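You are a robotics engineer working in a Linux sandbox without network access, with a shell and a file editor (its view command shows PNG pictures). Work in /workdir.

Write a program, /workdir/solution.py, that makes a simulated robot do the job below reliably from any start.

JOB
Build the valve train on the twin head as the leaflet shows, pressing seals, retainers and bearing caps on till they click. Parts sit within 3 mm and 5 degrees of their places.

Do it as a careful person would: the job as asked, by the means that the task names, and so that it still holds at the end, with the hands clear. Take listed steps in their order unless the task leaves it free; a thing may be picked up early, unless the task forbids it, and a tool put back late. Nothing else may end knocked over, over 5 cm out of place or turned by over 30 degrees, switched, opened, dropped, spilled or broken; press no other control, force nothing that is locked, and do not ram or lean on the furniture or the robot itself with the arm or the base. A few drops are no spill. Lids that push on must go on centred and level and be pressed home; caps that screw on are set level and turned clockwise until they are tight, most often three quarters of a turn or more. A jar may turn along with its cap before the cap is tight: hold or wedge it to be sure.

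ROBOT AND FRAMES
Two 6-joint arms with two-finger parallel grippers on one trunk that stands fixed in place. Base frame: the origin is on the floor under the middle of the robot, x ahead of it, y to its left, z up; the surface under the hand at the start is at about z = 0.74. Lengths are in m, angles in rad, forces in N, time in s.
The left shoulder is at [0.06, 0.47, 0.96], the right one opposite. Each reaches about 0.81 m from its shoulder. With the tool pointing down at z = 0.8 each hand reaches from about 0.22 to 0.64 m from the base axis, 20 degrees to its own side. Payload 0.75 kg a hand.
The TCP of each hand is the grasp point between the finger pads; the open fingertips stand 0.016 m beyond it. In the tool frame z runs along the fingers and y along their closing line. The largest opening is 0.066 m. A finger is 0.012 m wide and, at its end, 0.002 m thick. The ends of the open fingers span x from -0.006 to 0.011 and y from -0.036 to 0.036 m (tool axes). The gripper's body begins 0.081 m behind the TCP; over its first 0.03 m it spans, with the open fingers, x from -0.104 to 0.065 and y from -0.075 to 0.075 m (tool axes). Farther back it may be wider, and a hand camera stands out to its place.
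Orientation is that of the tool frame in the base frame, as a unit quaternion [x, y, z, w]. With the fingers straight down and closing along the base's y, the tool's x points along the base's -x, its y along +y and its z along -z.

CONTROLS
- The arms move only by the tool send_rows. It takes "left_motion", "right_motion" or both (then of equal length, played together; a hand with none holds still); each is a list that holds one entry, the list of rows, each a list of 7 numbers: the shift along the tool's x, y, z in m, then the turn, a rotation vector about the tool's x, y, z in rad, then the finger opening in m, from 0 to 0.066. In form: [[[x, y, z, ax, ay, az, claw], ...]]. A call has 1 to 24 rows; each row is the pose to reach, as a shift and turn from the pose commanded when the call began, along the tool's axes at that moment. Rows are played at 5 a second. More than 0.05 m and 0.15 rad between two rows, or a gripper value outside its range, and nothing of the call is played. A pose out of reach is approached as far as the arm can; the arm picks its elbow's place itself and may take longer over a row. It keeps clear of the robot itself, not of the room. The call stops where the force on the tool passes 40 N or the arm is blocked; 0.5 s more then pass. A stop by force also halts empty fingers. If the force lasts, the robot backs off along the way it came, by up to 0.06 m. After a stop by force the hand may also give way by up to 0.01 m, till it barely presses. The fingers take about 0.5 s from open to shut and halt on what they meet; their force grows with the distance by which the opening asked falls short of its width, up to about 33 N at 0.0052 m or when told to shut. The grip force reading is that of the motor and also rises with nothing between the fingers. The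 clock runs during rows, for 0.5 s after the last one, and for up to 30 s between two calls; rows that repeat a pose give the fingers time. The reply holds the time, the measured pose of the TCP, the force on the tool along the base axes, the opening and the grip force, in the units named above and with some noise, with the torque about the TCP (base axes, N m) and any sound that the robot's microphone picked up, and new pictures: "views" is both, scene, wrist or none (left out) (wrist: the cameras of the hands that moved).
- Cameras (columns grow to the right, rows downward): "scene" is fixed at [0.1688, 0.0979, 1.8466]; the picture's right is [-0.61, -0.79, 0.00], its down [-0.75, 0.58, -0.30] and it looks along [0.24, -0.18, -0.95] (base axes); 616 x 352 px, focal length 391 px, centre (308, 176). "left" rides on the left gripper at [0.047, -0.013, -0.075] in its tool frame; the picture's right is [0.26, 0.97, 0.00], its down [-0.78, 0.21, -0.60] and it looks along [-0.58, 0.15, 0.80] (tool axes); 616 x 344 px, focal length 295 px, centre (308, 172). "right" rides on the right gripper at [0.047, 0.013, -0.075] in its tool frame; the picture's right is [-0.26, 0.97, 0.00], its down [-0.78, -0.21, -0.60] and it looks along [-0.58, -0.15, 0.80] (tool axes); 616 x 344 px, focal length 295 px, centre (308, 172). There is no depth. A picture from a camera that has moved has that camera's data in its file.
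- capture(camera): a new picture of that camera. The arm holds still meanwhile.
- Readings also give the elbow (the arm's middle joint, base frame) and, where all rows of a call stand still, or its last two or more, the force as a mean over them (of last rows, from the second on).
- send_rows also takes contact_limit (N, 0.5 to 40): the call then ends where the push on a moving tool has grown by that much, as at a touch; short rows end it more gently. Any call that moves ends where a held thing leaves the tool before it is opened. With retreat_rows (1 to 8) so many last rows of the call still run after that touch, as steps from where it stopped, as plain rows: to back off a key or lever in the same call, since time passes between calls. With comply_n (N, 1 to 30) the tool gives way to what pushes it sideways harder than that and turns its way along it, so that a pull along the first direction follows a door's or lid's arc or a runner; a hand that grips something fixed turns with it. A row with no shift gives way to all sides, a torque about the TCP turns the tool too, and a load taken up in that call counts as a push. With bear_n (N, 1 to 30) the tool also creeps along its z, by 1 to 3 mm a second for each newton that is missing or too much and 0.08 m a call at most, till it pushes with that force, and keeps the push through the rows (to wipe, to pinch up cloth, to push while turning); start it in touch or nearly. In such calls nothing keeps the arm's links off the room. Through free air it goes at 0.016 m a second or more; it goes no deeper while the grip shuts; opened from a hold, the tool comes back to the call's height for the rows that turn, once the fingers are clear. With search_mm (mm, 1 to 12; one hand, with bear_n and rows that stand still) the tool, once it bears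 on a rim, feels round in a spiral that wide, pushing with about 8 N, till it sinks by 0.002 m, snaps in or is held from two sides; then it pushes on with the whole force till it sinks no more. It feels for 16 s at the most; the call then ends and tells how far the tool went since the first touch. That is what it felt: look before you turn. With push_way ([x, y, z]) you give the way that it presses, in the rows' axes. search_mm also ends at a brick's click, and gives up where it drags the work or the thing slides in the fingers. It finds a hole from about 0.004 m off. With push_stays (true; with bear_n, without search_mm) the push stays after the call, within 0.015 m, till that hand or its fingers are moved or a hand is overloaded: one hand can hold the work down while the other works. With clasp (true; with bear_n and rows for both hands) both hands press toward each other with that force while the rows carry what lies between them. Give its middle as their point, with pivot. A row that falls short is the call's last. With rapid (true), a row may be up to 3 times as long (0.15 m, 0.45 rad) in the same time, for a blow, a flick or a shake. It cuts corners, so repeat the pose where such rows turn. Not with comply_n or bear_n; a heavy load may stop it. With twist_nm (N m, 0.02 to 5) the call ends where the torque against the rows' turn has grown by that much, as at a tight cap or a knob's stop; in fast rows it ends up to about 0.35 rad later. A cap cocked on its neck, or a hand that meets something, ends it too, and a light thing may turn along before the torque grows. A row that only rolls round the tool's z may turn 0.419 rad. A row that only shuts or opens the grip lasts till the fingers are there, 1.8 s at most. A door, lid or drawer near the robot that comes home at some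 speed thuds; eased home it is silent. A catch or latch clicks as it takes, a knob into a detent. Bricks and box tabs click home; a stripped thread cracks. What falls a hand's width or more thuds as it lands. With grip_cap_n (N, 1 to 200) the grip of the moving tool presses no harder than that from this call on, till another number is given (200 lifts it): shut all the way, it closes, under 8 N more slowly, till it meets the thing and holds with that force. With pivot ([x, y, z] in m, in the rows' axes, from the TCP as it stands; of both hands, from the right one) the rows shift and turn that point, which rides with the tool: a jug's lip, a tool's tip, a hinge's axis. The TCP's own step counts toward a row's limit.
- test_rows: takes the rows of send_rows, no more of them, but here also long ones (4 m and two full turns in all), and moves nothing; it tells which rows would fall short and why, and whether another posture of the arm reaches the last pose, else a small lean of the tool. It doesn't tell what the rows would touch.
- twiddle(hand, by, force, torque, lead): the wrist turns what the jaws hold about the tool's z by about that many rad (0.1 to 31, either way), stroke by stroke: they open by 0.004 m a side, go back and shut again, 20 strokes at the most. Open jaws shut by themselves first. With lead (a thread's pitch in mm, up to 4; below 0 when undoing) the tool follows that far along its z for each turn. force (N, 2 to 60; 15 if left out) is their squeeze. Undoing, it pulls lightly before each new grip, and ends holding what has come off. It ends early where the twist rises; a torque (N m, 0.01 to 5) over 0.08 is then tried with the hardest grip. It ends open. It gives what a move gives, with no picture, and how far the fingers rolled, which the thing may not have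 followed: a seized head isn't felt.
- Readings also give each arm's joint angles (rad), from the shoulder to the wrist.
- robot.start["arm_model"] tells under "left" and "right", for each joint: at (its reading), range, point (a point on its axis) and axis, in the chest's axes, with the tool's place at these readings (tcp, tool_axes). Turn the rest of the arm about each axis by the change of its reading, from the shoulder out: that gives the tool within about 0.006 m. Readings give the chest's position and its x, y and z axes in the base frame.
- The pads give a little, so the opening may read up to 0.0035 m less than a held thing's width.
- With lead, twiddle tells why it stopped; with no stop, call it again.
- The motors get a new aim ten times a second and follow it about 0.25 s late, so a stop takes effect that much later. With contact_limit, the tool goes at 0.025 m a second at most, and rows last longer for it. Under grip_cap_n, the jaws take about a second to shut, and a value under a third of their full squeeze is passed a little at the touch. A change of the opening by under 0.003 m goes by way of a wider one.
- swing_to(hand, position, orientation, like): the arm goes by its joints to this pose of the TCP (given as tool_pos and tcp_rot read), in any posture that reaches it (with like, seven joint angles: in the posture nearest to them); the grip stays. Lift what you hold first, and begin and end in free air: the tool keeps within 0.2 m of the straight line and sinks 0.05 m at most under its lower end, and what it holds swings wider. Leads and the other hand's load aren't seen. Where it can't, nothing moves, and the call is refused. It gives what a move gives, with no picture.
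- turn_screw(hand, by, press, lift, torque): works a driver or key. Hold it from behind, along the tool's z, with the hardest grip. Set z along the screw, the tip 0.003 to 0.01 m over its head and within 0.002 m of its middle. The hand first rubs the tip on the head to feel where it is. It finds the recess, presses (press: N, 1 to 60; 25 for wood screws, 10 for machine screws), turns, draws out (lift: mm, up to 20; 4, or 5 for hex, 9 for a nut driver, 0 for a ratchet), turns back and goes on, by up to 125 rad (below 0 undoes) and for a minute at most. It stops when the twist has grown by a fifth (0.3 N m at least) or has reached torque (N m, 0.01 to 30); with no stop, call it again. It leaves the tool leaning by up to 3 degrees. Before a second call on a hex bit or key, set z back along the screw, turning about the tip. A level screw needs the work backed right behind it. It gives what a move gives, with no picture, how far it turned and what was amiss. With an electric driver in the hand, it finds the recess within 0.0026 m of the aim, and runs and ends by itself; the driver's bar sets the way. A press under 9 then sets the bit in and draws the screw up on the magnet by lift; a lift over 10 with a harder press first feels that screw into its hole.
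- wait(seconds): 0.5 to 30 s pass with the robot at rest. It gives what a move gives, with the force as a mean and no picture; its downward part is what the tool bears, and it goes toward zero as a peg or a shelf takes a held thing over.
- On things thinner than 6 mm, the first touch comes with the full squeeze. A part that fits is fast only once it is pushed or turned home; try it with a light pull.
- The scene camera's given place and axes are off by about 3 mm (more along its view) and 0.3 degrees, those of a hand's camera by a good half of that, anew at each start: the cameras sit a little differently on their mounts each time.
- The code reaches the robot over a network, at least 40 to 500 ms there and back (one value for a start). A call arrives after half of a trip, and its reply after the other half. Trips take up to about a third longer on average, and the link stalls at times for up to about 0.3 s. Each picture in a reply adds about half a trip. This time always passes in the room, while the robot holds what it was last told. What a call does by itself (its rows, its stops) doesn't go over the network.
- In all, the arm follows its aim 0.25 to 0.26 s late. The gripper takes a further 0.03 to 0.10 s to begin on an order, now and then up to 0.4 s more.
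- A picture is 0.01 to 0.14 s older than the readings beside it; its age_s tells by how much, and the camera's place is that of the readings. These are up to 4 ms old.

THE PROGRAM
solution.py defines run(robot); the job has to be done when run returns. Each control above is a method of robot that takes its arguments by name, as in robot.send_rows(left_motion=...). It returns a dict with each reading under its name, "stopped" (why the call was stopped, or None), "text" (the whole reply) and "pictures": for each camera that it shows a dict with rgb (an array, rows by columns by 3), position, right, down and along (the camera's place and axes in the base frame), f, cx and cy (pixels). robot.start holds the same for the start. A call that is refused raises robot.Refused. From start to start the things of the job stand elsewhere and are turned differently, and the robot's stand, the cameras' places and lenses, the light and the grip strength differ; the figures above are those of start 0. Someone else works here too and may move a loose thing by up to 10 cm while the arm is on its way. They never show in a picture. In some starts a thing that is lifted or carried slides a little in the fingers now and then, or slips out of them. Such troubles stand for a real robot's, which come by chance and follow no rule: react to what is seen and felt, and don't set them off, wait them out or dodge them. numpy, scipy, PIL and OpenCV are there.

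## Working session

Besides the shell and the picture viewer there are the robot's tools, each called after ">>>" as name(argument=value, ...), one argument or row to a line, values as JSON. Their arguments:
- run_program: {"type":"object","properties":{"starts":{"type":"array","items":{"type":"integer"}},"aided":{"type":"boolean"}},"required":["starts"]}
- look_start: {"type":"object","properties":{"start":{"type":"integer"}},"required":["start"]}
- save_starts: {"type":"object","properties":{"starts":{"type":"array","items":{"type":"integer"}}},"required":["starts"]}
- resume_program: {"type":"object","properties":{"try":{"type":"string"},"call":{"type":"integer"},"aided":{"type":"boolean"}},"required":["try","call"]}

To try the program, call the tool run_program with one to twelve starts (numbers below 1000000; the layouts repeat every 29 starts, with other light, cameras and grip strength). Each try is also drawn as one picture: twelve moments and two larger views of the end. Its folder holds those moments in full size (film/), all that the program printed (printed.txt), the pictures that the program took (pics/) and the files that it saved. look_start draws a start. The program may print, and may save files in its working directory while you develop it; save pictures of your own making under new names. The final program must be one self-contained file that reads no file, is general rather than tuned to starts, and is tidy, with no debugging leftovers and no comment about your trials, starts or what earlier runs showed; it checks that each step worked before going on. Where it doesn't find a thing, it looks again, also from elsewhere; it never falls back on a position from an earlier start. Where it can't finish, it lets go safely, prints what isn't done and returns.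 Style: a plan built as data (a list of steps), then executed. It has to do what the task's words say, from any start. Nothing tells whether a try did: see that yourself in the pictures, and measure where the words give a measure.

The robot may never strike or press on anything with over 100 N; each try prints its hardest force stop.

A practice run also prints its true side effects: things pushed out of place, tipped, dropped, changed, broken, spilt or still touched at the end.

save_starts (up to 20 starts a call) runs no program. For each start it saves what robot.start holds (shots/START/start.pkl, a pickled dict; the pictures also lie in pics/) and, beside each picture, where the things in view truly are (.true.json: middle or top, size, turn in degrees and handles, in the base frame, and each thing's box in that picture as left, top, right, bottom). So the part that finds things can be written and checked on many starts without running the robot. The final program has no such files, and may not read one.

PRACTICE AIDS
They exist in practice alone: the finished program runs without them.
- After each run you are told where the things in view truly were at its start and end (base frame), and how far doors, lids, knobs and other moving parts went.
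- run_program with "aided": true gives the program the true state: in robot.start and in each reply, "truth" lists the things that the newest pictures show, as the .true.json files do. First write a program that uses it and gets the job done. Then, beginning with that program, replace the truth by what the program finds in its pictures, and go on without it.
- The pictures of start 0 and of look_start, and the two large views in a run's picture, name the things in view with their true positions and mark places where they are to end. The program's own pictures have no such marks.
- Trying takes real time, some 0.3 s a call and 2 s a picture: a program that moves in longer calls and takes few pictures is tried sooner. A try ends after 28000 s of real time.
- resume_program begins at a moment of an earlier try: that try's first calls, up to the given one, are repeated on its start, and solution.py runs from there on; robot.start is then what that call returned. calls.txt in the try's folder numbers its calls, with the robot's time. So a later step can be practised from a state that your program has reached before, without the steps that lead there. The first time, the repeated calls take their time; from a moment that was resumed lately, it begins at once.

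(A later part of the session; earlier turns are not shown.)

```bash
cd /workdir; cat src/h_find.py src/i_place.py
```

```text
# ---------------------------------------------------------------- finding loose things

WHOLE_TABLE = ((0.16, -0.68), (0.76, 0.68))
OWN_COLOURS = (rubber, coil, black)


class Overview:
    """Views laid together as seen from above: a thing's colour, and the run of edges, at the height of its rim."""

    def __init__(self, looks, views, world, area, highest):
        self.looks, self.cell = looks, 2.4 * MM if looks.large else 1.4 * MM
        x, y = np.meshgrid(*(np.arange(low, high, self.cell) for low, high in zip(*area)), indexing="ij")
        floor = world.floor(x, y)
        self.free = floor <= highest
        self.points = np.dstack([x, y, np.where(self.free, floor, TABLE) + looks.rim + (looks is CAMSHAFT) * 23 * MM])
        sums = np.zeros(x.shape + (4,), np.float32)
        for view in views:
            coarse = self.points[2::5, 2::5]
            seen = view.shows(coarse, 0) & (np.linalg.norm(coarse - view.pose.p, axis=2) < 0.5)
            seen[seen] = ~hidden(coarse[seen], view.pose.p, [(HEAD, world.head)], -2 * MM)
            if seen.sum() > 3:
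                window = tuple(slice(5 * index.min(), 5 * index.max() + 5) for index in np.nonzero(seen))
                mask = np.pad(seen, (0, 1)).repeat(5, 0).repeat(5, 1)[:len(x), :x.shape[1]]
                sums[window] += self.evidence(view, self.points[window], mask[window])
        sums /= sums[..., 3:] + 0.01
        self.colour, self.edges = sums[..., 0], cv2.GaussianBlur(sums[..., 1:3], (0, 0), 1.0)

    def evidence(self, view, points, mask):
        """Weighted layers: colour, the two parts of the edges' doubled angle, and the weight itself."""
        pixels, distance = view.project(points), np.linalg.norm(points - view.pose.p, axis=2)
        scale = view.f / np.median(distance[mask])
        image = view.sample(pixels, self.looks.edges, scale).reshape(mask.shape + (-1,))
        gy, gx = (cv2.Scharr(image, cv2.CV_32F, dx, 1 - dx).reshape(image.shape) / 32 for dx in (1, 0))
        strength = (gx * gx + gy * gy).mean(2) + 9
        layers = [view.sample(pixels, self.looks.colour, scale), (gx * gx - gy * gy).mean(2) / strength,
                  (2 * gx * gy).mean(2) / strength, np.ones(mask.shape)]
        return np.dstack(layers) * (mask * view.open_at(pixels) * (0.3 / distance) ** 4)[..., None]

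    def outline_match(self, heading):
        """How well the edges follow the thing's rim if it stands at each cell."""
        points, tangents = self.looks.shape.outline(9 * EZ)
        keep = (abs(points[:, 2] - self.looks.rim) < 1.5 * MM + (self.looks is CAMSHAFT) * 6 * MM) & (abs(tangents[:, 2]) < 0.7)
        cells = np.rint(points[keep] @ about_z(heading).T / self.cell).astype(int)[:, :2]
        doubled = 2 * (np.arctan2(tangents[keep, 1], tangents[keep, 0]) + heading)
        half, match = abs(cells).max(), 0
        for layer, part in enumerate((np.cos(doubled), np.sin(doubled))):
            kernel = np.zeros((2 * half + 1,) * 2, np.float32)
            np.add.at(kernel, tuple((cells + half).T), -part / len(cells))
            match = match + cv2.filter2D(self.edges[..., layer], -1, kernel, borderType=cv2.BORDER_CONSTANT)
        return match

    def colour_match(self, heading):
        """How well the colour has the thing's pattern if it stands at each cell."""
        reach = self.looks.size[:2] / 2 + abs(self.looks.middle[:2]) + 6 * MM
        steps = np.arange(-int(norm(reach) / self.cell), int(norm(reach) / self.cell) + 1) * self.cell
        points = np.dstack(np.meshgrid(steps, steps, -0.03, indexing="ij")) @ about_z(heading)
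        near = (abs(points[..., :2]) < reach).all(2)
        own, other = (shape.front(points[near], 9 * EZ) for shape in self.looks.skin)
        kernel = np.zeros(near.shape, np.float32)
        kernel[near] = np.where(own > other, 1 / (own > other).sum(), -1 / (own <= other).sum())
        return cv2.filter2D(self.colour, -1, kernel, borderType=cv2.BORDER_CONSTANT)

    def peaks(self, response, least, count):
        response, found = response * self.free, []
        while len(found) < count and response.max() > least:
            i, j = np.unravel_index(response.argmax(), response.shape)
            found.append((i, j))
            cv2.circle(response, (int(j), int(i)), int(min(0.7 * self.looks.size[1], 0.03) / self.cell), -1, -1)
        return found

    def seeds(self, count):
        """The likeliest places of the thing, each with its heading."""
        looks = self.looks
        if looks.round:
            blur = looks.size[0] / 4 / self.cell
            colour = cv2.GaussianBlur(self.colour, (0, 0), blur)
            rims = [] if looks is SPRING else self.peaks(self.outline_match(0) * (0.15 + ramp(colour, 0, 0.4)), 0.1, count)
            spots = self.peaks(colour - cv2.GaussianBlur(self.colour, (0, 0), 2.5 * blur), 0.07, count)
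            return [(self.points[a], 0) for a in rims + [a for a in spots if all(math.dist(a, b) > 1.3 * blur for b in rims)]]
        best, headings = np.zeros(self.colour.shape), np.zeros(self.colour.shape)
        for heading in np.arange(0, 2 * math.pi / len(looks.spins), 3.5 * self.cell / looks.size.max()):
            match = self.outline_match(heading) + self.colour_match(heading)
            headings[match > best] = heading
            best = np.maximum(best, match)
        return [(self.points[cell], headings[cell]) for cell in self.peaks(best, 0.25, count)]


def corners_of(looks, steps=2):
    return np.array(list(itertools.product(*np.linspace(*looks.shape.bounds, steps).T)))


def likeness(looks, view, pose):
    """How well the view has the thing's colour where the pose puts it, and the shift that would suit better."""
    middle = pose(looks.middle)
    scale, outline = view.scale(middle), view.project(pose(corners_of(looks)))
    low, high = np.clip([outline.min(0) - 2 * MM * scale, outline.max(0) + 2 * MM * scale], 0, view.rgb.shape[1::-1])
    pixels = np.dstack(np.meshgrid(*np.linspace(low, high, 60 if looks.large else 26).T))
    seen = view.sample(pixels, looks.colour, scale)
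    shown = view.open_at(pixels)
    pixels, seen = pixels[shown], seen[shown]
    behind = pose.inv(view.pose.p + view.ray(pixels) * (view.f / scale + norm(looks.size)))
    own, other = (shape.front(behind, pose.inv(view.pose.p)) for shape in looks.skin)
    expected = own > other
    if expected.sum() < 4 or seen.sum() < 1:
        return 0.0, np.zeros(3)
    stray = seen[~expected].sum() if looks.colour in OWN_COLOURS else 0
    shift = np.diff(view.at_height([pixels[expected].mean(0), seen @ pixels / seen.sum()], middle[2]), axis=0)[0]
    return seen[expected].sum() / (expected.sum() + stray), shift


def fit_thing(looks, views, guess, prior, reaches, blockers=(), anchor=None, pivot=None):
    """Fits a thing's edges, turning it about its middle or another point of its own."""
    pivot = Pose(looks.middle if pivot is None else pivot)
    fit = fit_edges(views, [(looks.shape, pivot.inv)], guess @ pivot, prior, reaches, blockers, (anchor or guess) @ pivot,
                    looks.edges)
    fit.pose = fit.pose @ pivot.inv
    return fit


def reaches_for(view, pose, distance):
    """Ever narrower searches (px) for edges that may be so far off."""
    first = np.clip(distance * view.scale(pose.p), 2, 14)
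    return np.rint(np.geomspace(first, 2, 2 + int(first > 5) + int(first > 9))).astype(int)


def merit(view, looks, pose, blockers):
    """How much of a thing a view shows, and how finely."""
    points = pose(looks.middle + 0.8 * (corners_of(looks, 3) - looks.middle))
    shown = view.shows(points, 3)
    shown[shown] = ~hidden(points[shown], view.pose.p, blockers, -3 * MM)
    return shown.mean() ** 3 / norm(pose.p - view.pose.p) if shown.mean() > 0.45 else 0


def postures(looks, world, spot, heading):
    """Ways in which a thing may rest near a spot: its pose, how far (degrees) it may be tilted further, how usual it is."""
    x, y = spot[:2]
    floor = float(world.floor(x, y))
    if looks is CAMSHAFT:
        return [(Pose((x, y, TABLE + z * MM), about_z(heading + flip) @ about_y(lean * DEG)), 1, 1)
                for z, lean in ((30, 0), (16, -3)) for flip in (0, math.pi)]
    ways = [(resting(looks, x, y, heading, 0, floor), 0.7, 1)]
    if looks.large:
        return ways
    floors = world.floor(x + 0.65 * looks.size[0] * np.cos(HEADINGS), y + 0.65 * looks.size[0] * np.sin(HEADINGS))
    if np.ptp(floors) > 3 * MM and looks.round:
        downhill = np.angle(np.exp(1j * HEADINGS[floors < floors.mean()]).sum())
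        leans = (18, 36, 65, -65) if looks is SPRING else (18, 36)
        ways += [(resting(looks, x, y, downhill, lean * DEG, floors.min()), 6, 0.95) for lean in leans]
    usual = 1 if looks in (SEAL, SPRING) else 0.9 if looks in world.dropped else 0.6
    headings = HEADINGS[:8] if looks is SPRING else HEADINGS[::2] if looks.round else (heading, heading + math.pi)
    ways += [(resting(looks, x, y, way, math.pi / 2, floor), 3, usual) for way in headings if usual > 0.6]
    return ways + [(resting(looks, x, y, heading, math.pi, floor), 0.7, usual)] * (looks is not SPRING)


def try_posture(looks, views, pose, play, blockers):
    """Fits a posture to each view by itself, the best view last. Returns how well it fits, and the pose."""
    score = total = 0
    for view, weight in views[::-1]:
        fitted = pose
        for _ in range(2 * (looks.round and looks.colour in OWN_COLOURS)):
            fitted = fitted.shifted(np.clip(likeness(looks, view, fitted)[1], -5 * MM, 5 * MM))
        prior = spread(4, play, 3 if looks.large else 12, 0.8 + play / 5)
        fit = fit_thing(looks, [view], fitted, prior, reaches_for(view, pose, max(looks.size) ** 0.5 / 45), blockers)
        score += weight * fit.share * likeness(looks, view, fit.pose)[0] ** 0.5 * min(fit.count / 12, 1)
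        total += weight
    return score / total, fit.pose


def likeliest(parts):
    return max(parts, key=lambda part: part.score)


def identify(looks, views, world, ways, without=None):
    """The thing in the likeliest of some postures at one spot, with a score from 0 to 1."""
    first = ways[0][0]
    spot = first(looks.middle)
    blockers = [body for body in world.bodies(without) if body[0].distance(body[1].inv(spot[None]))[0] < 0.08]
    views = sorted(((view, merit(view, looks, first, blockers)) for view in views), key=lambda pair: -pair[1])
    views = [pair for pair in views[:2] if pair[1] > 0.4 * views[0][1]]
    if not views:
        return Part(looks, first, 0)
    tried = []
    for pose, play, usual in ways:
        score, pose = try_posture(looks, views, pose, play, blockers)
        tried.append(Part(looks, pose, score * usual))
        if tried[0].score > 0.8:
            break
    best = likeliest(tried)
    if looks.round and 0.2 < best.score < 0.8:
        score, pose = try_posture(looks, views, best.pose, 12, blockers)
        best = likeliest([best, Part(looks, pose, score * 0.8 * ways[tried.index(best)][2])])
    best.score *= 0.6 ** sum(kind is looks and norm(place - best.middle) < 0.012 for kind, place in world.phantoms)
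    if looks is SPRING and best.lean > math.pi / 2:
        best.pose = best.pose @ END_FOR_END
    return best


def collides(part, bodies):
    """Whether a part would stand in one of the bodies."""
    core = part.pose(part.kind.middle + 0.45 * (corners_of(part.kind, 3) - part.kind.middle))
    return any((shape.distance(pose.inv(core)) < -1.5 * MM).mean() > 0.15 for shape, pose in bodies)


def find(looks, views, world, count, area=WHOLE_TABLE, without=None):
    """Up to so many things of one kind that the views show and the world doesn't know, the likeliest first."""
    fallen = looks in world.dropped
    seeds = Overview(looks, views, world, area, TABLE + (0.2 if fallen else 8 * MM)).seeds(2 * count + 4)
    spots = [postures(looks, world, *seed) for seed in seeds]
    spots += [[(world.head @ seat, 2, 1)] for seat in (world.free_seats(looks) if fallen else ())]
    found, bodies = [], world.bodies(without)
    for part in sorted((identify(looks, views, world, ways, without) for ways in spots), key=lambda part: -part.score):
        others = [(looks.shape, other.pose) for other in found]
        if part.score > 0.15 and not collides(part, others + bodies * (world.seat_under(part) is None)):
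            found.append(part)
    return found[:count]


# ---------------------------------------------------------------- getting about, and looking

# Places of the left tool (x, y, z, azimuth, tilt) from which its camera covers its half of the table.
SURVEY = ((0.50, 0.30, 0.95, -15, -25), (0.50, 0.40, 0.95, 30, -12), (0.45, 0.55, 0.95, -105, -25),
          (0.58, 0.45, 1.00, -90, -33), (0.25, 0.55, 0.95, -105, -25), (0.25, 0.45, 1.00, -75, -37),
          (0.25, 0.25, 1.00, -105, -25), (0.40, 0.25, 0.98, -75, 0), (0.50, 0.20, 0.98, -90, 0),
          (0.45, 0.20, 0.98, -120, -12), (0.50, 0.20, 0.98, -135, -12))
# How those places change from one survey to the next.
VARIANTS = ((0, 0, 0, 0, 0), (-0.02, 0.03, 0, 20, 6), (0, 0.02, 0, -20, 6), (-0.03, 0.05, 0.02, 35, 12))
PARKED = (0.40, 0.52, 1.0, 8, 0)
# Above everything that lies loose.
HEADROOM = TABLE + 65 * MM
# The kinds in the order in which they are looked for: the large and the coloured ones first.
SOUGHT = (HOUSING, CAMSHAFT, SPRING, SEAL, RETAINER, CAP, TAPPET)
SURE = 0.35


class Mishap(Exception):
    """Something did not go as planned."""


def mirrored(arm, x, y, z, azimuth, tilt):
    side = 1 if arm.hand == "left" else -1
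    return Pose((x, side * y, z), leaning(side * azimuth * DEG, tilt * DEG))


def lifted(arm, q, height):
    """The posture q with the shoulder raised till the tool is at least that high."""
    q = q.copy()
    for _ in range(3):
        pose = arm.pose_at(q)
        out = norm((pose.p - WRIST * pose.r[:, 2] - SHOULDERS[arm.hand])[:2])
        rise = np.clip((height - pose.p[2]) / max(out, 0.2), 0, 0.4)
        q[1] -= rise
        q[4] = min(q[4] + rise * math.cos(q[3]), HIGHEST[4])
    return q


def within_limits(arm, pose):
    return np.clip(arm.joints_for(pose), LOWEST, HIGHEST)


class Workplace:
    """The arms, and what they know of the table."""

    def __init__(self, robot):
        self.arms = [Arm(robot, hand) for hand in HANDS]
        self.world = World()
        self.surveys = 0

    def travel(self, arm, goal, load=None, without=None, look=False):
        """Goes to the goal by the lowest way that clears everything. load: points of what is held."""
        arm.anchor()
        bodies, end = self.world.obstacles(without), within_limits(arm, goal)
        points = both_fingers(max(arm.claw, arm.gap))[::3]
        points = points if load is None else np.vstack([points, load])
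        for height in np.r_[0, np.arange(0.84, 1.07, 0.035)]:
            corners = [arm.q, lifted(arm, arm.q, height), lifted(arm, end, height), end]
            path = [q for a, b in zip(corners, corners[1:]) if norm(b - a) > 1e-3 for q in arm.sweep(a, b)] or [end]
            fine = [arm.q] + [a + (b - a) * s for a, b in zip([arm.q] + path, path) for s in (0.34, 0.67, 1)]
            tools = [arm.pose_at(q) for q in fine]
            moved = np.array([tool(points) for tool in tools])
            room = np.minimum(np.minimum(clearance(moved, 0, bodies), body_room(arm, tools, bodies)),
                              moved[..., 2].min(1) - HEADROOM + 22 * MM)
            away = [np.linalg.norm(moved[:, 0, :2] - moved[i, 0, :2], axis=1) for i in (0, -1)]
            needed = np.minimum(np.minimum(room[0] + away[0] / 4, room[-1] + away[1] / 4) - 3 * MM, 22 * MM)
            if (room >= needed).all():
                break
        note("travel", arm.hand, height, len(path), (room - needed).min() / MM)
        if arm.run(path, rest=int(look), look=look):
            raise Mishap("the arm was stopped on its way")

    def park(self, but=None):
        for arm in self.arms:
            if arm is not but and norm(arm.pose.p - mirrored(arm, *PARKED).p) > 0.05:
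                self.travel(arm, mirrored(arm, *PARKED))

    def both_to(self, place, look=False):
        for arm in self.arms:
            arm.anchor()
        paths = {arm: arm.sweep(arm.q, within_limits(arm, mirrored(arm, *place))) for arm in self.arms}
        play_together({arm: arm.aims_for(path) for arm, path in paths.items()}, 1, look)

    def survey(self):
        """Both hands look over the whole table, each time from other places."""
        if self.world.head:
            self.park()
        views = []
        for place in np.add(SURVEY, VARIANTS[self.surveys % len(VARIANTS)]):
            self.both_to(place, look=True)
            views += [arm.look() for arm in self.arms]
        self.both_to(PARKED)
        self.surveys += 1
        return views

    def get_bearings(self):
        """Finds the head, learns from it how the arms err, and finds all that lies about."""
        world, views, sightings = self.world, [], []
        while min(sum(s.arm is arm for s in sightings) for arm in self.arms) < 2:
            if self.surveys == len(VARIANTS):
                raise Mishap("the head is not to be seen")
            for view in self.survey():
                views.append(view)
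                fit = find_head(view)
                sightings += [Sighting(view, fit)] if fit.share > 0.5 and fit.count > 150 else []
        head = calibrate(self.arms, sightings)
        for view in views:
            view.pose = view.arm.pose_at(view.q) @ view.arm.mount
        world.head = labelled(head, views)
        note("head", len(sightings), world.head.p / MM, world.head.yaw / DEG)
        world.fixtures += [(BOARD.shape, level(*b.pose.p[:2], TABLE, b.pose.yaw)) for b in find(BOARD, views, world, 1)]
        self.take_stock(views)
        cradled = [part for part in world.loose(CAMSHAFT) if part.pose.p[2] > TABLE + 23 * MM]
        for rest in cradled or find(REST, views, world, 1):
            world.fixtures.append((REST.shape, level(*rest.pose.p[:2], TABLE, rest.pose.yaw)))

    def take_stock(self, views):
        """Finds anew all parts that are not yet seated."""
        world = self.world
        world.parts = []
        for kind in SOUGHT:
            count = len(world.free_seats(kind))
            world.parts += find(kind, views, world, count) if count else []
            note("stock", kind.name, *[brief(part) for part in world.loose(kind)])

    def look_around(self, spot):
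        """Close views of a spot, one after the other, from sides that differ as much as they can."""
        bodies, options = self.world.obstacles(), []
        for arm, tilt in itertools.product(self.arms, (-25, -5, 15)):
            sight = arm.mount((0, 0, 0.24))
            tools = [Pose(spot - r @ sight, r) for r in (leaning(heading, tilt * DEG) for heading in HEADINGS)]
            tools = [over_table(tool, OPEN, HEADROOM) for tool in tools]
            costs = reach_costs(arm, tools, OPEN, bodies, 0) + crowding(finger_room(tools, OPEN, bodies), 15 * MM, 30 * MM)
            costs += [0.03 * tilt + 5 * hidden(spot[None], tool(arm.mount.p), bodies, -15 * MM)[0] for tool in tools]
            options += [(cost, arm, tool) for cost, tool in zip(costs, tools) if cost < NO_WAY]
        used = []
        for _ in range(3 if options else 0):
            _, arm, tool = min(options, key=lambda o: o[0] + sum(3 * math.cos(o[2].yaw - yaw) for yaw in used))
            used.append(tool.yaw)
            self.park(but=arm)
            self.travel(arm, tool, look=True)
            yield arm.look()

    def spot(self, part, views, reach):
        """The part as the views show it, where it was or within reach of there."""
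        seen = identify(part.kind, views, self.world, [(part.pose, 0.7 + 5 * (part.lean > 4 * DEG), 0.95)], part)
        area = part.middle[:2] + np.outer((-1, 1), (1, 1)) * (reach + part.kind.size.max() / 2)
        seen = likeliest([seen] + find(part.kind, views, self.world, 1, area, part))
        note("spot", brief(part), "->", brief(seen))
        mark(views[-1], part.kind, seen.pose)
        return seen

    def seek(self, part):
        """Looks from several sides for a part that is not where it was, and forgets it if it doesn't show."""
        views = []
        for view in self.look_around(part.middle):
            views.append(view)
            seen = self.spot(part, views, 0.13)
            if seen.score > (0.55 if len(views) == 1 else SURE):
                part.pose, part.score = seen.pose, seen.score
                return
        self.world.phantoms.append((part.kind, part.middle))
        self.world.parts.remove(part)
```

```bash
cd /workdir; cat src/j_carry.py src/k_plan.py dev/x3.py
```

```text
# ---------------------------------------------------------------- carrying one part

class Astray(Mishap):
    """The part is not where it was taken to be."""


def in_axes(weight, r):
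    """A weight matrix given in the axes r, in base axes."""
    both = np.kron(np.eye(2), r)
    return both @ weight @ both.T


class Carry:
    """One move in the doing: takes the part, then seats it or sets it down."""

    STEP = 4.5 * MM

    def __init__(self, place, move):
        self.place, self.world, self.move = place, place.world, move
        self.arm, self.part, self.grip, self.kind = move.arm, move.part, move.grip, move.part.kind
        self.head = self.world.head
        self.held = None

    def do(self):
        self.place.park(but=self.arm)
        if not self.approach():
            return
        try:
            self.take()
            if self.move.seat:
                self.seat()
            else:
                self.set_down(self.move.target)
        except Mishap:
            self.withdraw()
            raise

    # ---- picking up

    @property
    def grasp(self):
        return self.grip.grasp(self.part.pose)

    def approach(self):
        """Looks at the part from close above. Returns whether the move still suits the way it lies."""
        arm, part, source = self.arm, self.part, self.move.source
        part.pose, arm.claw = source, OPEN
        hover = (self.grasp @ Pose((8 * MM, 0, -45 * MM))).shifted((0.08 if self.kind.large else 0.02) * EZ)
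        self.place.travel(arm, hover, look=True)
        seen = self.place.spot(part, [arm.look()], 0.02)
        if seen.score < SURE:
            raise Astray("it is not where it was seen")
        part.pose, part.score = seen.like(source), seen.score
        change = part.pose.step_from(source)
        if norm(change[:3]) > 15 * MM or norm(change[3:]) > 15 * DEG:
            return False
        for other in self.world.parts:
            if other is not part and norm(other.middle - part.middle) < 0.07:
                other.pose = other.pose.shifted(change[:3] * (1, 1, 0))
        note("change", change / U6)
        bodies = self.world.obstacles(without=part)
        return finger_room([self.grasp], self.grip.opening, bodies)[0] > -2 * MM

    def take(self):
        arm, part, kind, grip = self.arm, self.part, self.kind, self.grip
        top = part.pose(corners_of(kind))[:, 2].max()
        rise = np.clip(top + 4 * MM - self.grasp(lowest_tip(self.grasp))[2], 8 * MM, 22 * MM)
        arm.claw = grip.opening
        arm.run(arm.straight(self.grasp.shifted(rise * EZ)), rest=1, look=True)
        view = arm.look()
        play = 0.7 + 3 * (part.lean > 4 * DEG)
        fit = fit_thing(kind, [view], part.pose, spread(2, play, 2, 0.8), reaches_for(view, part.pose, 3 * MM),
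                        self.world.bodies(without=part))
        note("mouth", fit.share, fit.count, likeness(kind, view, fit.pose)[0], fit.pose.step_from(part.pose) / U6)
        mark(view, kind, fit.pose)
        if fit.share < 0.15:
            raise Astray("it has gone from between the fingers")
        part.pose = Part(kind, fit.pose).like(part.pose)
        goal = self.grasp
        arm.run(arm.straight(goal.shifted(1 * MM * EZ), step=8 * MM))
        miss = arm.settle(goal, PAD, np.array([1.3, 1.3, 0.8]) * MM)
        note("at", miss / MM, arm.force)
        if miss[2] < -2.5 * MM:
            self.fail_grip("the fingers met something on their way down")
        arm.grip(0)
        note("shut", arm.gap / MM, arm.miss(goal, PAD) / MM)
        if not self.gripping:
            self.fail_grip("the fingers did not close on it")
        held, pad = arm.pose.inv @ part.pose, grip.tool(PAD)
        across = held.r @ about_z(grip.azimuth) @ EY
        self.held = held.nudged(np.r_[0, -held(pad)[1], 0, turn_of(turn_between(across, EY))], held(pad))
        self.rise()

    def fail_grip(self, why):
        self.world.failed_grips.append(self.grasp)
        raise Astray(why)

    @property
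    def gripping(self):
        return self.arm.claw == 0 and abs(self.arm.gap - self.grip.width + 1 * MM) < 3 * MM

    def check_grip(self):
        if not self.gripping:
            raise Astray("it has slipped out of the fingers")

    @property
    def load(self):
        return self.held(corners_of(self.kind, 3))

    def rise(self):
        """Goes straight up till the fingers, and what they hold, are clear of what stands below."""
        arm = self.arm
        points = arm.pose(self.load if self.gripping else lowest_tip(arm.pose)[None])
        tops = [pose(np.array(shape.bounds))[:, 2].max() for shape, pose in self.world.bodies(without=self.part)
                if shape.distance(pose.inv(points)).min() < 0.03]
        height = max(max(tops, default=0) + 15 * MM, HEADROOM) - points[:, 2].min()
        arm.run(arm.straight(arm.pose.shifted(max(height, 10 * MM) * EZ), step=15 * MM))

    def carry_to(self, tool):
        self.check_grip()
        try:
            self.place.travel(self.arm, tool, self.load, self.part, look=True)
        finally:
            self.check_grip()

    def withdraw(self):
        """After a mishap: puts back what is still held, and takes the open hand out of the way."""
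        arm = self.arm
        if self.held and self.gripping:
            self.rise()
            self.set_down(self.move.source)
            return
        if self.held:
            self.world.dropped.add(self.kind)
            x, y, _ = (arm.pose @ self.held)(self.kind.middle)
            self.part.pose = resting(self.kind, x, y, (arm.pose @ self.held).yaw, 0, float(self.world.floor(x, y)))
        arm.grip(max(self.grip.parting, arm.gap + 4 * MM))
        self.rise()
        arm.grip(OPEN)

    # ---- putting down

    def sight_part(self, view, distance):
        """Sees how the part sits in the fingers."""
        tool, pad = self.arm.pose, self.held.inv(PAD)
        sigma = np.r_[np.array([3, 0.5, 3]) * MM, np.array([1, 6, 1]) * DEG]
        guess = tool @ self.held
        fit = fit_thing(self.kind, [view], guess, in_axes(np.diag(sigma ** -2.0), tool.r), reaches_for(view, guess, distance),
                        pivot=pad)
        held = tool.inv @ Part(self.kind, fit.pose).like(guess)
        note("hold", fit.share, fit.count, (held @ Pose(pad)).step_from(self.held @ Pose(pad)) / U6)
        mark(view, self.kind, fit.pose)
        self.held = held

    def set_down(self, target):
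        arm, kind = self.arm, self.kind
        self.carry_to((target @ self.held.inv).shifted(0.06 * EZ))
        self.sight_part(arm.look(), 4 * MM)
        goal = over_table(target @ self.held.inv, self.grip.opening)
        arm.run(arm.straight(goal.shifted(6 * MM * EZ)))
        self.check_grip()
        arm.run(arm.straight(goal.shifted(-2 * MM * EZ), step=3 * MM))
        note("set", -arm.miss(goal, PAD) / MM, arm.force)
        self.part.pose = target
        if not kind.large:
            lean = round(self.part.lean / (math.pi / 2)) * math.pi / 2
            heading = math.atan2(target.r[1, 2], target.r[0, 2]) if lean == math.pi / 2 else target.yaw
            x, y, _ = self.part.middle
            self.part.pose = resting(kind, x, y, heading, lean, float(self.world.floor(x, y)))
        arm.ease()
        self.held = None
        arm.grip(self.grip.opening)
        self.rise()

    # ---- seating

    @property
    def target(self):
        """Where the part belongs, by the latest sight of the head."""
        return self.head @ self.world.head.inv @ self.move.target

    def tool_for(self, height):
        return (self.target @ self.held.inv).shifted(height * EZ)

    @property
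    def height(self):
        return (self.arm.pose @ self.held).p[2] - self.target.p[2]

    def sight_head(self, view, distance, blockers):
        """Sees where the head stands as this arm, in this posture, reckons."""
        springs = [(SPRING.shape, self.head @ seat) for kind, seat in self.world.seated if kind is SPRING]
        pivot = self.move.seat
        shapes = [(shape, pivot.inv @ seat) for shape, seat in self.world.assembly() if shape is not SPRING.shape]
        fit = fit_edges([view], shapes, self.head @ pivot, spread(1.5, 0.4), reaches_for(view, self.target, distance),
                        blockers + springs)
        note("head", fit.share, fit.count, fit.pose.step_from(self.head @ pivot) / U6)
        mark(view, shapes, fit.pose, blockers + springs)
        self.head = fit.pose @ pivot.inv

    def sight(self, distance):
        view = self.arm.look()
        self.check_grip()
        self.sight_part(view, distance)
        self.sight_head(view, distance, [(self.kind.shape, self.arm.pose @ self.held)])

    def centre(self, height):
        """Brings the part's foot exactly over its seat."""
        arm, goal = self.arm, self.tool_for(height)
        half = np.zeros(3) if self.kind.round else 0.4 * self.kind.size * (1, 1, 0)
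        ends = self.held([half, -half])
        turns = np.array([0.4, 0.4, 0.15] if self.kind.large else [1, 1, 3 if self.kind.round else 0.6])
        for _ in range(6):
            note("centre", arm.miss(goal, ends)[:2 - self.kind.round] / MM)
            if np.linalg.norm(arm.miss(goal, ends)[:, :2], axis=1).max() < 0.5 * MM:
                break
            arm.nudge(goal, self.held.p, np.r_[np.array([0.25, 0.25, 1.2]) * MM, turns * DEG])

    def lower(self, end):
        """Lowers the part step by step to a height over its seat. Returns whether nothing held it up."""
        start = self.height
        for height in np.linspace(start, end, max(math.ceil((start - end) / self.STEP), 1) + 1)[1:]:
            before = self.height
            stopped = self.arm.run([self.arm.joints_for(self.tool_for(height))])
            note("lower", height / MM, -self.arm.miss(self.tool_for(0), self.held.p) / MM, self.arm.force)
            self.check_grip()
            if stopped or (self.height - height > self.STEP and before - self.height < 1.5 * MM):
                return False
        return self.height - max(end, 0) < 3.5 * MM

    def feel_round(self):
        """Lets the arm feel for the fit. Returns whether the part sank, and takes the seat to be where it did."""
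        arm, before = self.arm, self.height
        arm.play([], rest=4, bear_n=8, search_mm=3, push_way=(arm.pose.r.T @ -EZ).tolist())
        note("felt", -arm.miss(self.tool_for(0), self.held.p) / MM, arm.force)
        self.check_grip()
        if before - self.height < 1.8 * MM:
            return False
        self.head = self.head.shifted(-arm.miss(self.tool_for(0), self.held.p) * (1, 1, 0))
        return True

    def insert(self):
        """From above the seat: takes aim and goes down as far as the fingers can. Returns whether it got there."""
        arm, kind = self.arm, self.kind
        self.sight(4 * MM)
        arm.run(arm.straight(self.tool_for(kind.entry + 5 * MM)), rest=1, look=True)
        self.sight(2 * MM)
        if kind.entry - kind.gate > 5 * MM:
            self.centre(kind.entry + 4 * MM)
            if not self.lower(kind.gate + 4 * MM):
                return False
            self.sight(2 * MM)
        self.centre(kind.gate + 3.5 * MM)
        tool = self.tool_for(0)
        end = max(kind.floor + 0.5 * MM - tool(lowest_tip(tool))[2] + self.target.p[2], -1.5 * MM)
        if not (self.lower(end) or (self.feel_round() and self.lower(end))):
            return False
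        if kind.click and end <= 0:
            self.press(self.held.p)
        return True

    def press(self, point):
        """Presses harder bit by bit till the part clicks."""
        arm = self.arm
        for _ in range(7):
            if self.clicked or arm.force[2] > 26 or arm.push(point, 2.5 * MM):
                break
            note("press", arm.pose(point)[2] / MM - self.target.p[2] / MM, arm.force)

    @property
    def clicked(self):
        return "snap" in self.arm.sounds and "pop" not in self.arm.sounds

    def press_on_top(self):
        """Presses a part that has been let go with the fingertips on its top."""
        arm, top = self.arm, self.target(self.kind.shape.bounds[1] * EZ)
        tip = lowest_tip(arm.pose)
        touch = arm.pose.shifted(top - arm.pose(tip))
        arm.run(arm.straight(arm.pose.shifted((top[2] + 8 * MM - arm.pose(tip)[2]) * EZ)))
        arm.run(arm.straight(touch.shifted(7 * MM * EZ)))
        arm.settle(touch.shifted(7 * MM * EZ), tip, np.array([0.8, 0.8, 2]) * MM)
        arm.grip(min(0.55 * self.grip.width, 16 * MM))
        arm.sounds.clear()
        arm.run(arm.straight(touch.shifted(-1 * MM * EZ), step=3 * MM))
        self.press(tip)
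        arm.ease()
        arm.run(arm.straight(arm.pose.shifted(6 * MM * EZ)))
        arm.grip(self.grip.parting)

    def seat(self):
        arm, kind = self.arm, self.kind
        for _ in range(3):
            self.carry_to(self.tool_for(kind.entry + 22 * MM))
            arm.sounds.clear()
            if self.insert():
                break
            arm.ease()
            self.rise()
        else:
            self.world.failed_grips.append(self.tool_for(0))
            raise Mishap("it does not go into its seat")
        arm.ease()
        self.held, self.part.pose = None, self.target
        arm.grip(self.grip.parting)
        if kind.click and not self.clicked:
            self.press_on_top()
        self.rise()
        self.confirm()

    def confirm(self):
        """Books the part as seated if it shows in its seat and has clicked where it must."""
        arm, kind = self.arm, self.kind
        arm.grip(OPEN, look=True)
        view = arm.look()
        self.sight_head(view, 3 * MM, [(kind.shape, self.target)])
        blockers = [(shape, self.head @ seat) for shape, seat in self.world.assembly()]
        fit = fit_thing(kind, [view], self.target, spread(1, 2, 1, 3), reaches_for(view, self.target, 4 * MM), blockers)
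        off = Part(kind, fit.pose).like(self.target).step_from(self.target)
        note("confirm", self.clicked, fit.share, fit.count, likeness(kind, view, fit.pose)[0], off / U6)
        mark(view, kind, fit.pose, blockers)
        if kind.click and not self.clicked:
            self.world.dropped.add(kind)
            raise Astray("it has not clicked")
        self.world.book_seated(self.part, self.move.seat)


# ---------------------------------------------------------------- the plan

Step = namedtuple("Step", "kind words")
PLAN = [Step(SEAL, "press the four stem seals on, green side up, till they click"),
        Step(SPRING, "set the four valve springs over the stems"),
        Step(RETAINER, "press the four spring retainers on till they click"),
        Step(HOUSING, "set the cam housing on its dowels"),
        Step(TAPPET, "put the four tappets in, closed side up"),
        Step(CAMSHAFT, "lay the camshaft in, its sprocket at the label's end"),
        Step(CAP, "press the two bearing caps on till they click")]


def install(place, kind):
    """Fills all seats of a kind, looking again and trying again where need be."""
    world, searches = place.world, 0
    for _ in range(12 + 5 * len(kind.seats)):
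        for part in world.loose(kind):
            if world.seat_under(part) and not kind.click:
                world.book_seated(part, world.seat_under(part))
        if not world.free_seats(kind):
            return
        move = Planner(place.arms, world).next_move(kind) if world.loose(kind) else None
        try:
            if move:
                note("==", move.part.kind.name, move.arm.hand, "cost", move.cost, "tilt", move.grip.tilt / DEG, brief(move.part), "to", move.seat.p / MM if move.seat else move.target.p * 100)
                carry_out(place, move)
            elif searches < len(VARIANTS):
                searches += 1
                world.phantoms += [(kind, part.middle) for part in world.loose(kind)]
                place.take_stock(place.survey())
            else:
                break
        except Mishap as mishap:
            print(f"{kind.name}: {mishap}")
            note("MISHAP", mishap)
    if world.free_seats(kind):
        raise Mishap(f"{len(world.free_seats(kind))} of {len(kind.seats)} seats for a {kind.name} are still empty")


def carry_out(place, move):
    try:
        Carry(place, move).do()
    except Astray as mishap:
        print(f"{move.part.kind.name}: {mishap}")
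        note("ASTRAY", mishap)
        place.seek(move.part)


def run(robot):
    place, steps = Workplace(robot), list(PLAN)
    try:
        place.get_bearings()
        while steps:
            install(place, steps[0].kind)
            print("Done:", steps.pop(0).words)
        place.park()
    except Mishap as mishap:
        print("Giving up:", mishap)
        for step in steps:
            print("Not done:", step.words)

import pickle,sys,time
SPY=None
U6=np.array([MM]*3+[DEG]*3)
def brief(p): return '%.2f(%.0f,%.0f,%.0f|%.0f)'%(p.score,*(p.middle-(0,0,TABLE))/MM,p.lean/DEG)
def fmt(a):
    with np.printoptions(precision=1,suppress=True,linewidth=200): return ' '.join(str(round(float(x),2) if isinstance(x,(float,np.floating)) else x).replace('\n','') for x in a)
def note(*a):
    if SPY: print(f'[{SPY.n} {SPY.t:.0f}s]',fmt(a),file=SPY.f,flush=True)
def shape_name(s): return next(n for n,v in globals().items() if n.isupper() and (v is s or getattr(v,'shape',None) is s))
def mark(view,what,pose,blockers=()):
    if SPY:
        B=[(what.shape,pose)] if isinstance(what,Looks) else [(s,pose@p) for s,p in what]
        pk=lambda B:[(shape_name(s),p.p,p.r) for s,p in B]
        SPY.marks.append((SPY.n,view.arm.hand,view.pose.p,view.pose.r,view.mat,pk(B),pk(blockers)))
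class Spy:
    """dev only: logs every call"""
    def __init__(s,robot):
        s.r=robot; s.start=robot.start; s.Refused=robot.Refused; s.n=0; s.marks=[]; s.lf=open('log.pks','wb'); s.keep('start',{},robot.start); s.f=open('notes.txt','w')
    def keep(s,name,kw,r):
        q={k:v for k,v in r.items() if k!='pictures'}; q['pictures']={c:{k:v for k,v in p.items() if k!='rgb'} for c,p in (r.get('pictures') or {}).items()}
        pickle.dump((name,kw,q),s.lf); s.lf.flush(); s.t=r.get('time',0)
    def __getattr__(s,name):
        def call(**kw):
            try: r=getattr(s.r,name)(**kw)
            except s.Refused as e: note('  REFUSED',name,str(e)[:300]); raise
            s.n+=1; s.keep(name,kw,r)
            x=[l for l in r['text'].split('\n') if not l.startswith(('left_','right_','chest','time','taken','stops so')) and 'joints allow' not in l and l.strip()]
            if x or r.get('stopped'): note('  !',r.get('stopped'),' / '.join(x)[:300])
            return r
        return call
def spied(run):
    def wrapped(robot):
        global SPY
        SPY=Spy(robot); init=Workplace.__init__
        def keep(s,r): init(s,r); SPY.place=s
        Workplace.__init__=keep
        try: run(SPY)
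        finally:
            note('cpu',time.process_time()); w=SPY.place.world
            pickle.dump(dict(marks=SPY.marks,errors=[a.errors for a in SPY.place.arms],head=w.head and (w.head.p,w.head.r),fixtures=[(shape_name(s),p.p,p.r) for s,p in w.fixtures]),open('marks.pkl','wb'))
    return wrapped
```

```bash
cd /workdir; cat dev/mk_view.py dev/geo.py dev/an8.py dev/jq.py
```

```text
exec(open('/workdir/dev/geo.py').read())
def shape_of(n): v=globals()[n]; return getattr(v,'shape',v)
class Run:
    def __init__(s,run):
        s.name=run; s.L=replay(run); s.M=pickle.load(open(f'/workdir/runs/{run}/marks.pkl','rb')); s.head=Pose(*s.M['head'])
        R=type('R',(),dict(start=s.L[0][2])); s.arms={h:Arm(R,h) for h in HANDS}
        for a,e in zip(s.arms.values(),s.M['errors']): a.errors=e
    def view(s,n,hand=None):
        r=s.L[n][2]; hand=hand or list(r['pictures'])[0]; a=s.arms[hand]; a.read(r); v=a.look(); v.reply=r; v.n=n; v.tool=a.pose
        for m in s.M['marks']:
            if m[0]==n: v.mat=m[4]
        return v
    def marks(s,n): return [([(shape_of(a),Pose(p,r)) for a,p,r in m[5]],[(shape_of(a),Pose(p,r)) for a,p,r in m[6]]) for m in s.M['marks'] if m[0]==n]
    def picture(s,n,sc=1,crop=None):
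        v=s.view(n); im=cv2.resize((255*(v.rgb[...,::-1]/255)**.8).astype(np.uint8),None,fx=sc,fy=sc,interpolation=cv2.INTER_CUBIC); c=None
        for B,K in s.marks(n):
            im=draw(v,B,K,sc,None,(0,0,255) if len(B)==1 and B[0][0] is not HEAD else (0,255,0),im)
            if len(B)==1 and B[0][0] is not HEAD: c=v.project(B[0][1](np.mean(B[0][0].bounds,0)))
        if crop:
            c=np.clip(c if c is not None else (308,172),(crop[0]/2,crop[1]/2),(616-crop[0]/2,344-crop[1]/2)); x,y=((c-np.array(crop)/2)*sc).astype(int); im=im[y:y+int(crop[1]*sc),x:x+int(crop[0]*sc)]
        im=np.ascontiguousarray(im[::-1,::-1]); cv2.putText(im,f'{s.name[9:]}:{n}',(3,13),0,.45,(0,255,255),1); return im
if __name__=='__main__':
    # out cols scale crop run:call,call ...
    cols,sc=int(sys.argv[1]),float(sys.argv[2]); crop=tuple(map(int,sys.argv[3].split('x'))) if 'x' in sys.argv[3] else None; ims=[]
    for a in sys.argv[4:]:
        run,calls=a.split(':'); R=Run(run.replace('_','_start')); ims+=[R.picture(int(n),sc,crop) for n in calls.split(',')]
    tile(ims,cols,'/workdir/v/a.png',rot=False)
import sys,glob,pickle,json
src=''.join(open(f).read() for f in sorted(glob.glob('/workdir/src/*.py'))); exec(src)
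sys.path.insert(0,'/workdir/dev'); import kin
np.set_printoptions(precision=2,suppress=True,linewidth=180)
def darkmask(v):
    g=cv2.GaussianBlur(v.rgb.max(2),(0,0),1.5); return g
def draw(v,bodies,blockers=(),s=3,box=None,col=(0,0,255),im=None):
    if im is None: im=cv2.resize((255*(v.rgb[...,::-1]/255)**.8).astype(np.uint8),None,fx=s,fy=s,interpolation=cv2.INTER_CUBIC)
    p,u,n=visible_edges(v,bodies,blockers)
    for a in u: cv2.circle(im,tuple(np.rint(((a+.5)*s-.5)*4).astype(int)),4,col,-1,cv2.LINE_AA,2)
    if box=='auto':
        lo=np.maximum(u.min(0)-8,0).astype(int)*s; hi=(u.max(0)+8).astype(int)*s; im=im[lo[1]:hi[1],lo[0]:hi[0]]
    return im
def tile(ims,cols,fn,rot=True):
    H=max(i.shape[0] for i in ims);W=max(i.shape[1] for i in ims)
    ims=[cv2.copyMakeBorder(np.ascontiguousarray(i[::-1,::-1]) if rot else i,0,H-i.shape[0],0,W-i.shape[1],0) for i in ims]
    while len(ims)%cols: ims.append(ims[0]*0)
    cv2.imwrite(fn,np.vstack([np.hstack(ims[i:i+cols]) for i in range(0,len(ims),cols)]))

def load(run,tags=None):
    """[(tag,hand,view,reply)] with calibrated mounts and finger masks"""
    L=pickle.load(open(f'/workdir/runs/{run}/log.pkl','rb')); M={h:find_mount(L[0][1],h) for h in HANDS}; out=[]
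    for e in L:
        t,r=e[:2]
        for h in HANDS:
            if h in r.get('pictures',{}) and h+'_tool_pos' in r and (tags is None or t in tags):
                v=View(r['pictures'][h]); v.mount=M[h]; v.tool=tool_pose(r,h); v.pose=v.told=v.tool@M[h]; cover_fingers(v,M[h],r[h+'_finger_gap']); v.hand=h; v.reply=r; v.tag=t; out.append(v)
    return out
def refine(make,P,free,obs,reaches=(4,3,2,2),prior=3.0,paint=plain,pp=(.02,.1)):
    """make(P)->[(shape,pose)]; obs=[[view,pose]] ; refines P[free] and the poses"""
    P=dict(P); P0=dict(P)
    def pts(P,v,pose):
        o=[s.outline((pose@p).inv(v.pose.p)) for s,p in make(P)]
        return np.vstack([(pose@p)(a[0]) for a,(s,p) in zip(o,make(P))])
    for reach in reaches:
        B=make(P); Bd=[make({**P,k:P[k]+1e-4}) for k in free]; J=[];O=[];W=[]; n=len(free)
        for i,(v,pose) in enumerate(obs):
            get=lambda B:np.vstack([(pose@p)(s.outline((pose@p).inv(v.pose.p))[0]) for s,p in B])
            allp=get(B); p,u,nr=visible_edges(v,[(s,pose@q) for s,q in B])
            from scipy.spatial import cKDTree
            idx=cKDTree(allp).query(p)[1]; j=edge_jacobian(v,p,nr,pose.p); row=np.zeros((len(p),n+6*len(obs))); row[:,n+6*i:n+6*i+6]=j
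            for k,b in enumerate(Bd):
                q=get(b)
                if len(q)==len(allp): row[:,k]=((q[idx]-p)/1e-4*j[:,:3]).sum(1)
            o,w=find_edges(v,u,nr,reach,paint,v.scale(pose.p)); J.append(row);O.append(o);W.append(w)
        J,O,W=map(np.vstack,(J,O,W)); pr=np.diag([prior**-2]*n+([pp[0]**-2]*3+[pp[1]**-2]*3)*len(obs)); x=np.zeros(J.shape[1]); d=np.r_[[P[k]-P0[k] for k in free],np.zeros(6*len(obs))]
        for sc in np.geomspace(.7*reach,.5,6):
            m=O-(J@x)[:,None]; w=W*np.exp(-.5*(m/sc)**2); w/=(w.sum(1,keepdims=True)+.15)*max(sc,.8)**2
            H=J.T@(J*w.sum(1)[:,None]); x+=np.linalg.solve(H+pr,J.T@(w*m).sum(1)-pr@(x+d))
        for k,a in zip(free,x): P[k]+=a
        for i,o in enumerate(obs): o[1]=o[1].nudged(x[n+6*i:n+6*i+6])
    sd=np.sqrt(np.diag(np.linalg.inv(H+pr)))
    print(' '.join(f'{k}={P[k]:.2f}({s:.2f})' for k,s in zip(free,sd)),'hit',(abs(m).min(1)<.7).mean().round(2))
    return P
def pnp(v,P,uv):
    K=np.array([[v.f,0,v.centre[0]],[0,v.f,v.centre[1]],[0,0,1]]); uv=np.array([615,343])-np.array(uv,float)
    ok,r,t=cv2.solvePnP(np.array(P,float)*MM,uv,K,None,flags=cv2.SOLVEPNP_SQPNP); return v.pose@Pose(t.ravel(),turn(r))
def truth(r,name): return [t for t in r['truth'] if name in t['name']]
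exec(open('/workdir/dev/x3.py').read())
def getlog(run):
    import os
    fn=f'/workdir/runs/{run}/log.pk'
    if os.path.exists(fn+'l'): return pickle.load(open(fn+'l','rb'))
    L=[]; f=open(fn+'s','rb')
    try:
        while 1: L.append(pickle.load(f))
    except (EOFError,pickle.UnpicklingError): return L
def replay(run):
    """replies of a Spy log with their pictures"""
    L=getlog(run)
    class Lazy(dict):
        def __missing__(s,k): s['rgb']=cv2.imread(s['file'])[...,::-1]; return s['rgb']
    F={c:sorted(glob.glob(f'/workdir/runs/{run}/pics/*_{c}.png'),key=lambda f:int(f.split('/')[-1].split('_')[0])) for c in ('left','right','scene')}
    for i,(n,kw,r) in enumerate(L):
        for c in r['pictures']: r['pictures'][c]=Lazy(r['pictures'][c],file=F[c].pop(0) if F[c] else None)
    return L
class Fake:
    """plays a log back, whatever is asked"""
    class Refused(Exception): pass
    def __init__(s,run): s.L=replay(run); s.start=s.L[0][2]; s.n=0; s.truth=[r['truth'] for n,k,r in s.L[:8] if r.get('truth')]; s.quiet=False
    def send_rows(s,**k): s.n=min(s.n+1,len(s.L)-1); return s.L[s.n][2]
    def note(s,*a):
        if not s.quiet:
            with np.printoptions(precision=1): print(f'[{s.n}]',*[round(float(x),2) if isinstance(x,(float,np.floating)) else x for x in a])
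exec(open('/workdir/dev/geo.py').read())
for run in sys.argv[1:]:
    L=getlog(run)
    for i,(n,kw,r) in enumerate(L):
        if 'search_mm' in kw or r.get('stopped'):
            x=[l for l in r['text'].split('\n') if not l.startswith(('left_','right_','chest','time','taken','stops so')) and 'joints allow' not in l and l.strip()]
            print(run[4:],i,round(r['time']-L[i-1][2]['time']),' / '.join(x).replace('it sank and bears again, or is held from two sides; the commanded pose is now the measured one','SANK').replace('tool went since the first touch','')[:230])
exec(open('/workdir/dev/geo.py').read())
def track(run):
    """per call: n, hand, rows, aim before, aim after, q before, q after, known, reply"""
    L=getlog(run); cmd={h:tool_pose(L[0][2],h) for h in HANDS}; known={h:False for h in HANDS}; out=[]
    for i in range(1,len(L)):
        n,kw,r=L[i]
        for h in HANDS:
            a0=inverse(h,cmd[h])
            if n=='swing_to' and kw['hand']==h:
                cmd[h]=Pose(kw['position'],Rotation.from_quat(kw['orientation']).as_matrix()); known[h]=True
            elif h+'_motion' in kw:
                rows=kw[h+'_motion'][0]; c0=cmd[h]; cmd[h]=c0@Pose(rows[-1][:3],turn(rows[-1][3:6]))
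                if r['stopped'] or 'bear_n' in kw or 'out of reach' in r['text']: cmd[h]=tool_pose(r,h); known[h]=False
                else: out.append(dict(n=i,h=h,rows=len(rows),a0=a0,a1=inverse(h,cmd[h]),q0=inverse(h,tool_pose(L[i-1][2],h)),q1=inverse(h,tool_pose(r,h)),known=known[h],r=r,aims=[inverse(h,c0@Pose(x[:3],turn(x[3:6]))) for x in rows]))
    return out
if __name__=='__main__':
    np.set_printoptions(precision=0,suppress=True,linewidth=200,formatter={'float':lambda x:'%4.0f'%x})
    for c in track(sys.argv[1]):
        if int(sys.argv[2])<=c['n']<=int(sys.argv[3]):
            print(c['n'],c['h'][0],c['rows'],'' if c['known'] else '?','da',(c['a1']-c['a0'])*1e3,'dq',(c['q1']-c['q0'])*1e3,'e',(c['a1']-c['q1'])*1e3,*(['band',*(dead_band(c['q1'])[:,1]*1e3).round(),'q',c['q1']*100] if c['rows']>1 else []))
```

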